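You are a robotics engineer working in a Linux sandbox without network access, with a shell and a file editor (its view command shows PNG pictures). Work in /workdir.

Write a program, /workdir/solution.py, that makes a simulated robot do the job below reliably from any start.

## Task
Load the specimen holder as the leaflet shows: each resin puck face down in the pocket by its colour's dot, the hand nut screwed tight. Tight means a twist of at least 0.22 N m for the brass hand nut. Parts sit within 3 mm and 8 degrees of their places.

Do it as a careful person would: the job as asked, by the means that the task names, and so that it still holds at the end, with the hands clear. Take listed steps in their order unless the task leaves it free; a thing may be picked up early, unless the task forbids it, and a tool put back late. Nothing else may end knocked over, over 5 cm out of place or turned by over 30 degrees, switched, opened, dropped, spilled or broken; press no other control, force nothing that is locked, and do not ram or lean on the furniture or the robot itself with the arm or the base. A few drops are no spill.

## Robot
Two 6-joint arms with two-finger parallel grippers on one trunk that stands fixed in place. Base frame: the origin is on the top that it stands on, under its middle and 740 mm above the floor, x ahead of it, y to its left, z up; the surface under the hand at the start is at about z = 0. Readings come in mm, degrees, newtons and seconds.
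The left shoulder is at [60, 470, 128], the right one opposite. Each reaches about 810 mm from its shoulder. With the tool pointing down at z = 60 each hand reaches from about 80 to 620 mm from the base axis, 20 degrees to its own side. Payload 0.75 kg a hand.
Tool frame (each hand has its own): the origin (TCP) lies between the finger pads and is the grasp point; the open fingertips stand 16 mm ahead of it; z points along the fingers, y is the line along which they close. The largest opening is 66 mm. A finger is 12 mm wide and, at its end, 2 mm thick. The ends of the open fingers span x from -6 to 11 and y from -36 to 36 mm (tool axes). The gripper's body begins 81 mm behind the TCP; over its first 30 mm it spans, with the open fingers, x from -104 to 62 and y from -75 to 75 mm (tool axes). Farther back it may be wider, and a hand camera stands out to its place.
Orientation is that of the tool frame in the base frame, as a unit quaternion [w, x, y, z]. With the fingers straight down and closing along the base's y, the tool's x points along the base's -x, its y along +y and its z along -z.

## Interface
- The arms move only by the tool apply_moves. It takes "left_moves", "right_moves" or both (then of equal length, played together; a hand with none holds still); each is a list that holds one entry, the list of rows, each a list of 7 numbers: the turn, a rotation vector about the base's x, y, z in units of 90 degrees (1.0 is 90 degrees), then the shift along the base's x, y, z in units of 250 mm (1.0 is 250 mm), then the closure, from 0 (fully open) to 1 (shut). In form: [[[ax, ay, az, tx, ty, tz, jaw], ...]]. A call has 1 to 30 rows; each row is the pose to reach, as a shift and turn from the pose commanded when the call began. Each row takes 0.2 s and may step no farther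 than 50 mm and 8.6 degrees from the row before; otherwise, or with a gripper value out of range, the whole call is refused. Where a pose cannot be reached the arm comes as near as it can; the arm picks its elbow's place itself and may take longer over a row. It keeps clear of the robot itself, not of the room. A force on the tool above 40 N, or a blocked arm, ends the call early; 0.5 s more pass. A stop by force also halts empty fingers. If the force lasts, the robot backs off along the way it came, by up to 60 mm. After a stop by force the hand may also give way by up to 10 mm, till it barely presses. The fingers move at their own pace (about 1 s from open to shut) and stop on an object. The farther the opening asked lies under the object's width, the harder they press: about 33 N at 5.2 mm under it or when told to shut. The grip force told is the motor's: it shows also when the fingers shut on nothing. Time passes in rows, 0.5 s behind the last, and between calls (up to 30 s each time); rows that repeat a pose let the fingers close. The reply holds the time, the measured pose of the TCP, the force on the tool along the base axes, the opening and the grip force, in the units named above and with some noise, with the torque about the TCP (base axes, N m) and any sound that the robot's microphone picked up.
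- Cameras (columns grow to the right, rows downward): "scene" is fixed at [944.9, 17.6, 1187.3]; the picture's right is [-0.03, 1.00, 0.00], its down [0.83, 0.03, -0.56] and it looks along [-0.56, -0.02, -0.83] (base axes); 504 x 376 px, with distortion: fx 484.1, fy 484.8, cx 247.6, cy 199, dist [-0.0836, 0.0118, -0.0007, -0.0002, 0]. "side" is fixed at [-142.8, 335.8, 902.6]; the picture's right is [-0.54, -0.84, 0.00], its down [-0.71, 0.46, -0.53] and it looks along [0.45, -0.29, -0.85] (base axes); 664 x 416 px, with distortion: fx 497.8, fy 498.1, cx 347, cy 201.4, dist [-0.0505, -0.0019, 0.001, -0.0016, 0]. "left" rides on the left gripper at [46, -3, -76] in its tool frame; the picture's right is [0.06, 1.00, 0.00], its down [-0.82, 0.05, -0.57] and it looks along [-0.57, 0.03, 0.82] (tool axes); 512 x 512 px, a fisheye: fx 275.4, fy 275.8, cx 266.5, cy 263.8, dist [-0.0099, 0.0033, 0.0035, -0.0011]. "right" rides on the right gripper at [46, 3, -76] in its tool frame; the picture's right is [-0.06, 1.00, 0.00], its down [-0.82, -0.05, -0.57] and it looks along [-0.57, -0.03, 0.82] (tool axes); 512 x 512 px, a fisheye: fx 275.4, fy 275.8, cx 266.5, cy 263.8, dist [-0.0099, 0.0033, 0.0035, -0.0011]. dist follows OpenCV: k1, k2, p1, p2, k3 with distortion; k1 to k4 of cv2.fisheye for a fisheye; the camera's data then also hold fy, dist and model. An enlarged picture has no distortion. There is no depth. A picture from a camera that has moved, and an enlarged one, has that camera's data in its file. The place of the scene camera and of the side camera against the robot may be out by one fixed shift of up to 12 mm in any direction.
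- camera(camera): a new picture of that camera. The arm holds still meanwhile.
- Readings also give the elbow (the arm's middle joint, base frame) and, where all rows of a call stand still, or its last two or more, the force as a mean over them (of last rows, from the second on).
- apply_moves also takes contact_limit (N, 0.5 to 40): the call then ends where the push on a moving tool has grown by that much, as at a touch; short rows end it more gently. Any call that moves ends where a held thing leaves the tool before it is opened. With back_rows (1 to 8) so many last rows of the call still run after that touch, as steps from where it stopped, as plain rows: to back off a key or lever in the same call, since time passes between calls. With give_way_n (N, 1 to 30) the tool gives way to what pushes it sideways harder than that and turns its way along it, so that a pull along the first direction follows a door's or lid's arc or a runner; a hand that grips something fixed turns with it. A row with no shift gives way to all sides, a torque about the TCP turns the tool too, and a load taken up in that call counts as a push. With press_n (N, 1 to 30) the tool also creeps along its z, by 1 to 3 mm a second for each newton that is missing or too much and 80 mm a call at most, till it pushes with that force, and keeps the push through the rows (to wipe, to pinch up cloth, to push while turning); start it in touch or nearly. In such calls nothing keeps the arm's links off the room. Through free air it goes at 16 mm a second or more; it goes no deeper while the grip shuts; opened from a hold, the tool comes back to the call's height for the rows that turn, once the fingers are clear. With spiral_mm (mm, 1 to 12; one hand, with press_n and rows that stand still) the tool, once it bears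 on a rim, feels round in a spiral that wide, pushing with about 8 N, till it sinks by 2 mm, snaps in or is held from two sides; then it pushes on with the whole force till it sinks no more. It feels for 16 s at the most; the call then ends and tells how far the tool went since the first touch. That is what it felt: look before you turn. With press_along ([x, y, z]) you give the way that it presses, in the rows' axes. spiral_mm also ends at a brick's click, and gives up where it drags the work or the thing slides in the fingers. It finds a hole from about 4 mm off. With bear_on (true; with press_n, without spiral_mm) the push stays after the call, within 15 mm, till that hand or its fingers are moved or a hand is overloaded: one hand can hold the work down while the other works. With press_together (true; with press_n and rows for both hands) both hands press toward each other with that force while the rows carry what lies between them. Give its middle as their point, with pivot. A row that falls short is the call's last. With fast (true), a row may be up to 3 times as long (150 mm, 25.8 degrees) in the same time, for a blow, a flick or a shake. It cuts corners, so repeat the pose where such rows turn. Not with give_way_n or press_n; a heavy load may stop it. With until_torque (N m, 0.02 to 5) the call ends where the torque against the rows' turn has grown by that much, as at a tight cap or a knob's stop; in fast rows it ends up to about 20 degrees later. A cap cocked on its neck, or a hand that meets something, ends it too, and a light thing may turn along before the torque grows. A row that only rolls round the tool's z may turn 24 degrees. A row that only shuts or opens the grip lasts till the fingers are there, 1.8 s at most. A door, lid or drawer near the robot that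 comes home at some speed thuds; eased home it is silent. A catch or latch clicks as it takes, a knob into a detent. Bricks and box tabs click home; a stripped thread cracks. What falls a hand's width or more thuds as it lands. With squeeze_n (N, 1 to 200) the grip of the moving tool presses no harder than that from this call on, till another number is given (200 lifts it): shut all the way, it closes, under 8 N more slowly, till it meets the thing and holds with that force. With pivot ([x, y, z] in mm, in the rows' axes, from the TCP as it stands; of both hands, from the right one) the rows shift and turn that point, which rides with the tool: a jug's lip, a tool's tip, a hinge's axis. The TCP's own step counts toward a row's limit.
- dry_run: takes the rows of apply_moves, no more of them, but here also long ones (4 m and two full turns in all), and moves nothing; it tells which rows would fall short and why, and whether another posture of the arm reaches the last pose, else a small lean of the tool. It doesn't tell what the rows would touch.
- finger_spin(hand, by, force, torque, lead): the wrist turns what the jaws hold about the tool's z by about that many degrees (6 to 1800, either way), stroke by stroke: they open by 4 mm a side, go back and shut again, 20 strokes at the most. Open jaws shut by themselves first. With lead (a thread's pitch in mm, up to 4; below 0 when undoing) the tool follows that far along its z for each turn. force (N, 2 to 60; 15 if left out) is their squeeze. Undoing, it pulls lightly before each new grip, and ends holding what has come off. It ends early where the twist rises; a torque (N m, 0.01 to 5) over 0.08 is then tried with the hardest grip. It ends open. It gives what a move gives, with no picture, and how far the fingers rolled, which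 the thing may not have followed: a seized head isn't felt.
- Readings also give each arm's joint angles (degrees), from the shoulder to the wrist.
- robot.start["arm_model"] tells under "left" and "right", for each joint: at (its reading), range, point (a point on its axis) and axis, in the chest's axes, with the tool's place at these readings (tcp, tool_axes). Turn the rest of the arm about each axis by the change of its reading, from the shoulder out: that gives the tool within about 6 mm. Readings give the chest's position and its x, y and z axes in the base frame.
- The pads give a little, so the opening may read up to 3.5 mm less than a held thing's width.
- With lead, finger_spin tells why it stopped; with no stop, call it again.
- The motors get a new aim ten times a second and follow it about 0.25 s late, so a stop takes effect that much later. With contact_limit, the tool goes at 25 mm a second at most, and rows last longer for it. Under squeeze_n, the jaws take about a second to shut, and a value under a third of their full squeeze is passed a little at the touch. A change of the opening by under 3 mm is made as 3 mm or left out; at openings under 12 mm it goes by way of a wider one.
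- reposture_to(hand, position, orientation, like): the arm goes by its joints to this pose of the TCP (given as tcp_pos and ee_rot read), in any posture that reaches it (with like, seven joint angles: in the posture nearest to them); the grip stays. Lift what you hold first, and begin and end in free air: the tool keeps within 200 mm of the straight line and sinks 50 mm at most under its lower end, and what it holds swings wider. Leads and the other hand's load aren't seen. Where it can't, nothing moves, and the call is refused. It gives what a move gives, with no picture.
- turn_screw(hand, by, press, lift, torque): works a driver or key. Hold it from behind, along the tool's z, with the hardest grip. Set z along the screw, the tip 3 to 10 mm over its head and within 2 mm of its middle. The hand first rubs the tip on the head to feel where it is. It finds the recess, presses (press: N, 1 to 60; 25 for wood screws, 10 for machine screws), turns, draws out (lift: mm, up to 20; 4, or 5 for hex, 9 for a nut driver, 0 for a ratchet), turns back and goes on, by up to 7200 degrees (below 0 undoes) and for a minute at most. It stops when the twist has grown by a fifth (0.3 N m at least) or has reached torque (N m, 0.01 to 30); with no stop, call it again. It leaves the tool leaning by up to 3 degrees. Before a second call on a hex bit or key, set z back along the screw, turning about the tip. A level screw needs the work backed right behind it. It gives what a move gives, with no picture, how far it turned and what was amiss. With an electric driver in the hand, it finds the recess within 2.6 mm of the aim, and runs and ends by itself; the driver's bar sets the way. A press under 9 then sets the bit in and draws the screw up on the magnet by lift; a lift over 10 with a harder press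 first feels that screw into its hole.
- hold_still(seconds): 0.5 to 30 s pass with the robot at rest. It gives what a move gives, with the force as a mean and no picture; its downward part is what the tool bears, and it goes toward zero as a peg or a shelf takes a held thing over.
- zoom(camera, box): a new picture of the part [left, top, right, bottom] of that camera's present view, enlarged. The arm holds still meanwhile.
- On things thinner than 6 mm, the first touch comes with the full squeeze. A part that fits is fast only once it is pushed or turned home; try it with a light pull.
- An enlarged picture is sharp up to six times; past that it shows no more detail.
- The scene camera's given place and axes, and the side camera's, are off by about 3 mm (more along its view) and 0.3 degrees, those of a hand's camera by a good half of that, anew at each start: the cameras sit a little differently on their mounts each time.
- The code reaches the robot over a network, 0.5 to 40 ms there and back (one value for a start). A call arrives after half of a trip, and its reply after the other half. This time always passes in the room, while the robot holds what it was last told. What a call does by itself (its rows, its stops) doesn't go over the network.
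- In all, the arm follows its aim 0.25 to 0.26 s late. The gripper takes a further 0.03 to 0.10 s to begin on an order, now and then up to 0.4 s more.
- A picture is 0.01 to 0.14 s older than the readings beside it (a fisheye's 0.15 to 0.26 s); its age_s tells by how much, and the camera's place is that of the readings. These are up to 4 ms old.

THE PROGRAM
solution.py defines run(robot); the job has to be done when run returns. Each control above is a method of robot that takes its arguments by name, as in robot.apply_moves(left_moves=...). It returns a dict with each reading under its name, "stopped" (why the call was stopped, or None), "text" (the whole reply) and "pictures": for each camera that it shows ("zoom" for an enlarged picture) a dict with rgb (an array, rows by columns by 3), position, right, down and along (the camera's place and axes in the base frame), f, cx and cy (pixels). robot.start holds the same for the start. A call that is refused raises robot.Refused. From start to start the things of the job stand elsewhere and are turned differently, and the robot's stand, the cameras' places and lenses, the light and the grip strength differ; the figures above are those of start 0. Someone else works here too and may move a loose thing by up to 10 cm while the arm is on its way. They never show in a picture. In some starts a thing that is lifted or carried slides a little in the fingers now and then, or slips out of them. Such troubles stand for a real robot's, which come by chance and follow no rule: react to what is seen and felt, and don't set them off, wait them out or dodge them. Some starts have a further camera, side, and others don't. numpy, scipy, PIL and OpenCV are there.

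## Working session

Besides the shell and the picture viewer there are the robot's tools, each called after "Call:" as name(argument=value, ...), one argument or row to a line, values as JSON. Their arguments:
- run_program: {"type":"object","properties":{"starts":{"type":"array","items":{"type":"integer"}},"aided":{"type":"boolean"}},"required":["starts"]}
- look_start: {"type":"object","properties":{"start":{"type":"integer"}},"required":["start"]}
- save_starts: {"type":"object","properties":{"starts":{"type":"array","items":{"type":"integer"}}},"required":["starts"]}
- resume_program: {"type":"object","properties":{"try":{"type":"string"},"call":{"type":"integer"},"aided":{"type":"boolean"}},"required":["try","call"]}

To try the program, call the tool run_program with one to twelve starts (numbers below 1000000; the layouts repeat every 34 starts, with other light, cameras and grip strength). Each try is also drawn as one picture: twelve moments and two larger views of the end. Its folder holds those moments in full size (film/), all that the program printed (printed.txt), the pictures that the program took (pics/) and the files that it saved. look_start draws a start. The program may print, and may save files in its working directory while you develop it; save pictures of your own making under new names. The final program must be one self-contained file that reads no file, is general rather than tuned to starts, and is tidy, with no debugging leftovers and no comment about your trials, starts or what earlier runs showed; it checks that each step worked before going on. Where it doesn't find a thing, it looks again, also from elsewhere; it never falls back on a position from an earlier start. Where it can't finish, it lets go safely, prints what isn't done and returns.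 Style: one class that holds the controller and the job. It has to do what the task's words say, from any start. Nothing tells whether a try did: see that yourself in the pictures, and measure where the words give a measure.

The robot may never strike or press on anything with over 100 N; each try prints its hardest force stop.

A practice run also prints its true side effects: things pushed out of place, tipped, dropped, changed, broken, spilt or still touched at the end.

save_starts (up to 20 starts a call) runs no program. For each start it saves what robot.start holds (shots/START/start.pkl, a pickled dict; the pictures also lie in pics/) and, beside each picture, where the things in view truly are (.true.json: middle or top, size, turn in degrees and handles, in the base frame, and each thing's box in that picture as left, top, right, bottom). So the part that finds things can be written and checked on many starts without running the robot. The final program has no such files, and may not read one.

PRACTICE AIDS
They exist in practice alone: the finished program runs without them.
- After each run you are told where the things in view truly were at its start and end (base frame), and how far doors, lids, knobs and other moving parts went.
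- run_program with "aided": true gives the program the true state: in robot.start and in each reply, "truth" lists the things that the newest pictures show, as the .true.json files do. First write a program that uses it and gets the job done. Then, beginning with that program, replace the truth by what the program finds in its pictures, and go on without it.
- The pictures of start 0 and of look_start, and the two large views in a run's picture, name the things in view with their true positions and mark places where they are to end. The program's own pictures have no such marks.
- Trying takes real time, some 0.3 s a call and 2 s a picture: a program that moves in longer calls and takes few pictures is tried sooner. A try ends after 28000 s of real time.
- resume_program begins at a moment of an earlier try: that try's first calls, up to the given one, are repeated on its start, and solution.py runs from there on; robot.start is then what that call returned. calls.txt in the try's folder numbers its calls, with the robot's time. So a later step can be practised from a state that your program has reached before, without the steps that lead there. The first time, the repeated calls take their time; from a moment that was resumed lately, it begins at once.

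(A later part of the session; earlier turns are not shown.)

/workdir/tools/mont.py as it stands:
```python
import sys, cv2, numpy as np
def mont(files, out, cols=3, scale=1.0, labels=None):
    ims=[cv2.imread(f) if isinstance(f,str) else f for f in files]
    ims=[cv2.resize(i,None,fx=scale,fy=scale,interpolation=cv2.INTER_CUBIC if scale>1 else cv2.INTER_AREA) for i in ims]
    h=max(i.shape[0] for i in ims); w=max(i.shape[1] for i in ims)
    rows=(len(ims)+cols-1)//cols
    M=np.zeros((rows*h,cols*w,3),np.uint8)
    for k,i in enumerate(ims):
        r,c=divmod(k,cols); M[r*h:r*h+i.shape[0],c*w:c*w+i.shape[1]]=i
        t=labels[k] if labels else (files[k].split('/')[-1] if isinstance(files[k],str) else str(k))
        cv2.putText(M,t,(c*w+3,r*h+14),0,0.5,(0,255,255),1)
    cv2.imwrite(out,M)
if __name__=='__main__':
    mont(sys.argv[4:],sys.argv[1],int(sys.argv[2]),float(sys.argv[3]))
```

```bash
cd /workdir; grep -E "track disc" runs/015_start3/dbg.txt | cut -c1-100 | tail -32; python3 tools/mont.py v/a.png 3 1 runs/015_start3/ov/0430_* runs/015_start3/ov/0415_* runs/015_start3/ov/0556_*
```

```text
[199 t319 cpu39] track disc True q0.76 sh0.43 [ 0.2 -0.2 -0.2  0.   0.1 -0.5]
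[207 t326 cpu39] track disc True q0.68 sh0.38 [ 0.1 -0.2  0.2  0.   0.   0.2]
[219 t338 cpu39] track disc True q0.71 sh0.49 [-0.3  0.2 -0.  -0.  -0.  -0. ]
[243 t368 cpu41] track disc True q0.81 sh0.44 [ 0.2  0.   0.1  0.  -0.   0.2]
[251 t376 cpu41] track disc True q0.76 sh0.34 [-0.   0.2 -0.  -0.  -0.   0.1]
[267 t390 cpu42] track disc True q0.74 sh0.49 [ 0.3 -0.  -0.2  0.   0.  -0.4]
[300 t442 cpu44] track disc True q0.81 sh0.43 [ 0.5  0.3  0.6  0.  -0.1  0.3]
[308 t450 cpu45] track disc True q0.75 sh0.31 [-0.  -0.1  0.  -0.1  0.   0. ]
[326 t464 cpu45] track disc True q0.73 sh0.31 [ 0.1 -0.  -0.2  0.   0.   0.1]
[343 t479 cpu45] track disc True q0.72 sh0.41 [ 0.2  0.3  0.1  0.  -0.   0. ]
[367 t510 cpu47] track disc True q0.71 sh0.43 [-1.3 -0.7 -0.6 -0.   0.1  0.5]
[375 t516 cpu47] track disc True q0.71 sh0.26 [ 0.9  0.7  0.6  0.1 -0.   0.2]
[386 t527 cpu47] track disc True q0.78 sh0.37 [-0.6 -0.3  0.2 -0.   0.   0.1]
[408 t558 cpu48] track disc True q0.78 sh0.39 [ 0.2  0.2  0.  -0.  -0.1 -0.9]
[415 t564 cpu48] track disc True q0.67 sh0.21 [ 0.1 -0.2 -0.1  0.   0.  -0. ]
[430 t578 cpu49] track disc True q0.72 sh0.42 [ 0.6  0.3  0.1  0.  -0.   0.1]
[451 t609 cpu50] track disc True q0.77 sh0.40 [-0.2 -0.   0.  -0.   0.  -0.3]
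[460 t617 cpu50] track disc True q0.70 sh0.21 [-0.1  0.2 -0.2 -0.   0.   0. ]
[473 t629 cpu50] track disc True q0.70 sh0.42 [-0.4 -0.1  0.   0.  -0.   0.4]
[496 t662 cpu51] track disc True q0.76 sh0.45 [ 0.5 -0.1  0.2 -0.   0.  -0.3]
[503 t668 cpu51] track disc True q0.74 sh0.25 [-0.1  0.  -0.   0.   0.1 -0.2]
[514 t679 cpu51] track disc True q0.80 sh0.32 [ 0.2  0.2  0.3 -0.   0.  -0. ]
[536 t712 cpu53] track disc True q0.75 sh0.34 [-1.3 -0.   0.   0.  -0.1  0.6]
[543 t718 cpu53] track disc True q0.68 sh0.28 [-0.1 -0.4  0.1 -0.   0.  -0.1]
[556 t730 cpu53] track disc True q0.75 sh0.32 [ 0.6  0.4 -0.2 -0.   0.   0.6]
[578 t767 cpu54] track disc True q0.75 sh0.39 [ 0.1 -0.5 -0.5  0.  -0.  -1.2]
[586 t774 cpu54] track disc True q0.68 sh0.24 [ 0.3 -0.3 -0.2 -0.   0.  -0.1]
[597 t784 cpu54] track disc True q0.72 sh0.39 [-0.4 -0.1  0.1  0.   0.   0. ]
[619 t812 cpu55] track disc True q0.80 sh0.44 [ 0.2  0.1 -0.3 -0.  -0.   0.5]
[627 t819 cpu55] track disc True q0.63 sh0.24 [ 0.4  0.  -0.3  0.  -0.  -0.5]
[638 t830 cpu56] track disc True q0.73 sh0.38 [-0.4 -0.4  0.4  0.   0.  -0. ]
[663 t868 cpu57] track disc True q0.71 sh0.73 [ 0.   1.   0.3 -0.1 -0.   0.4]
```

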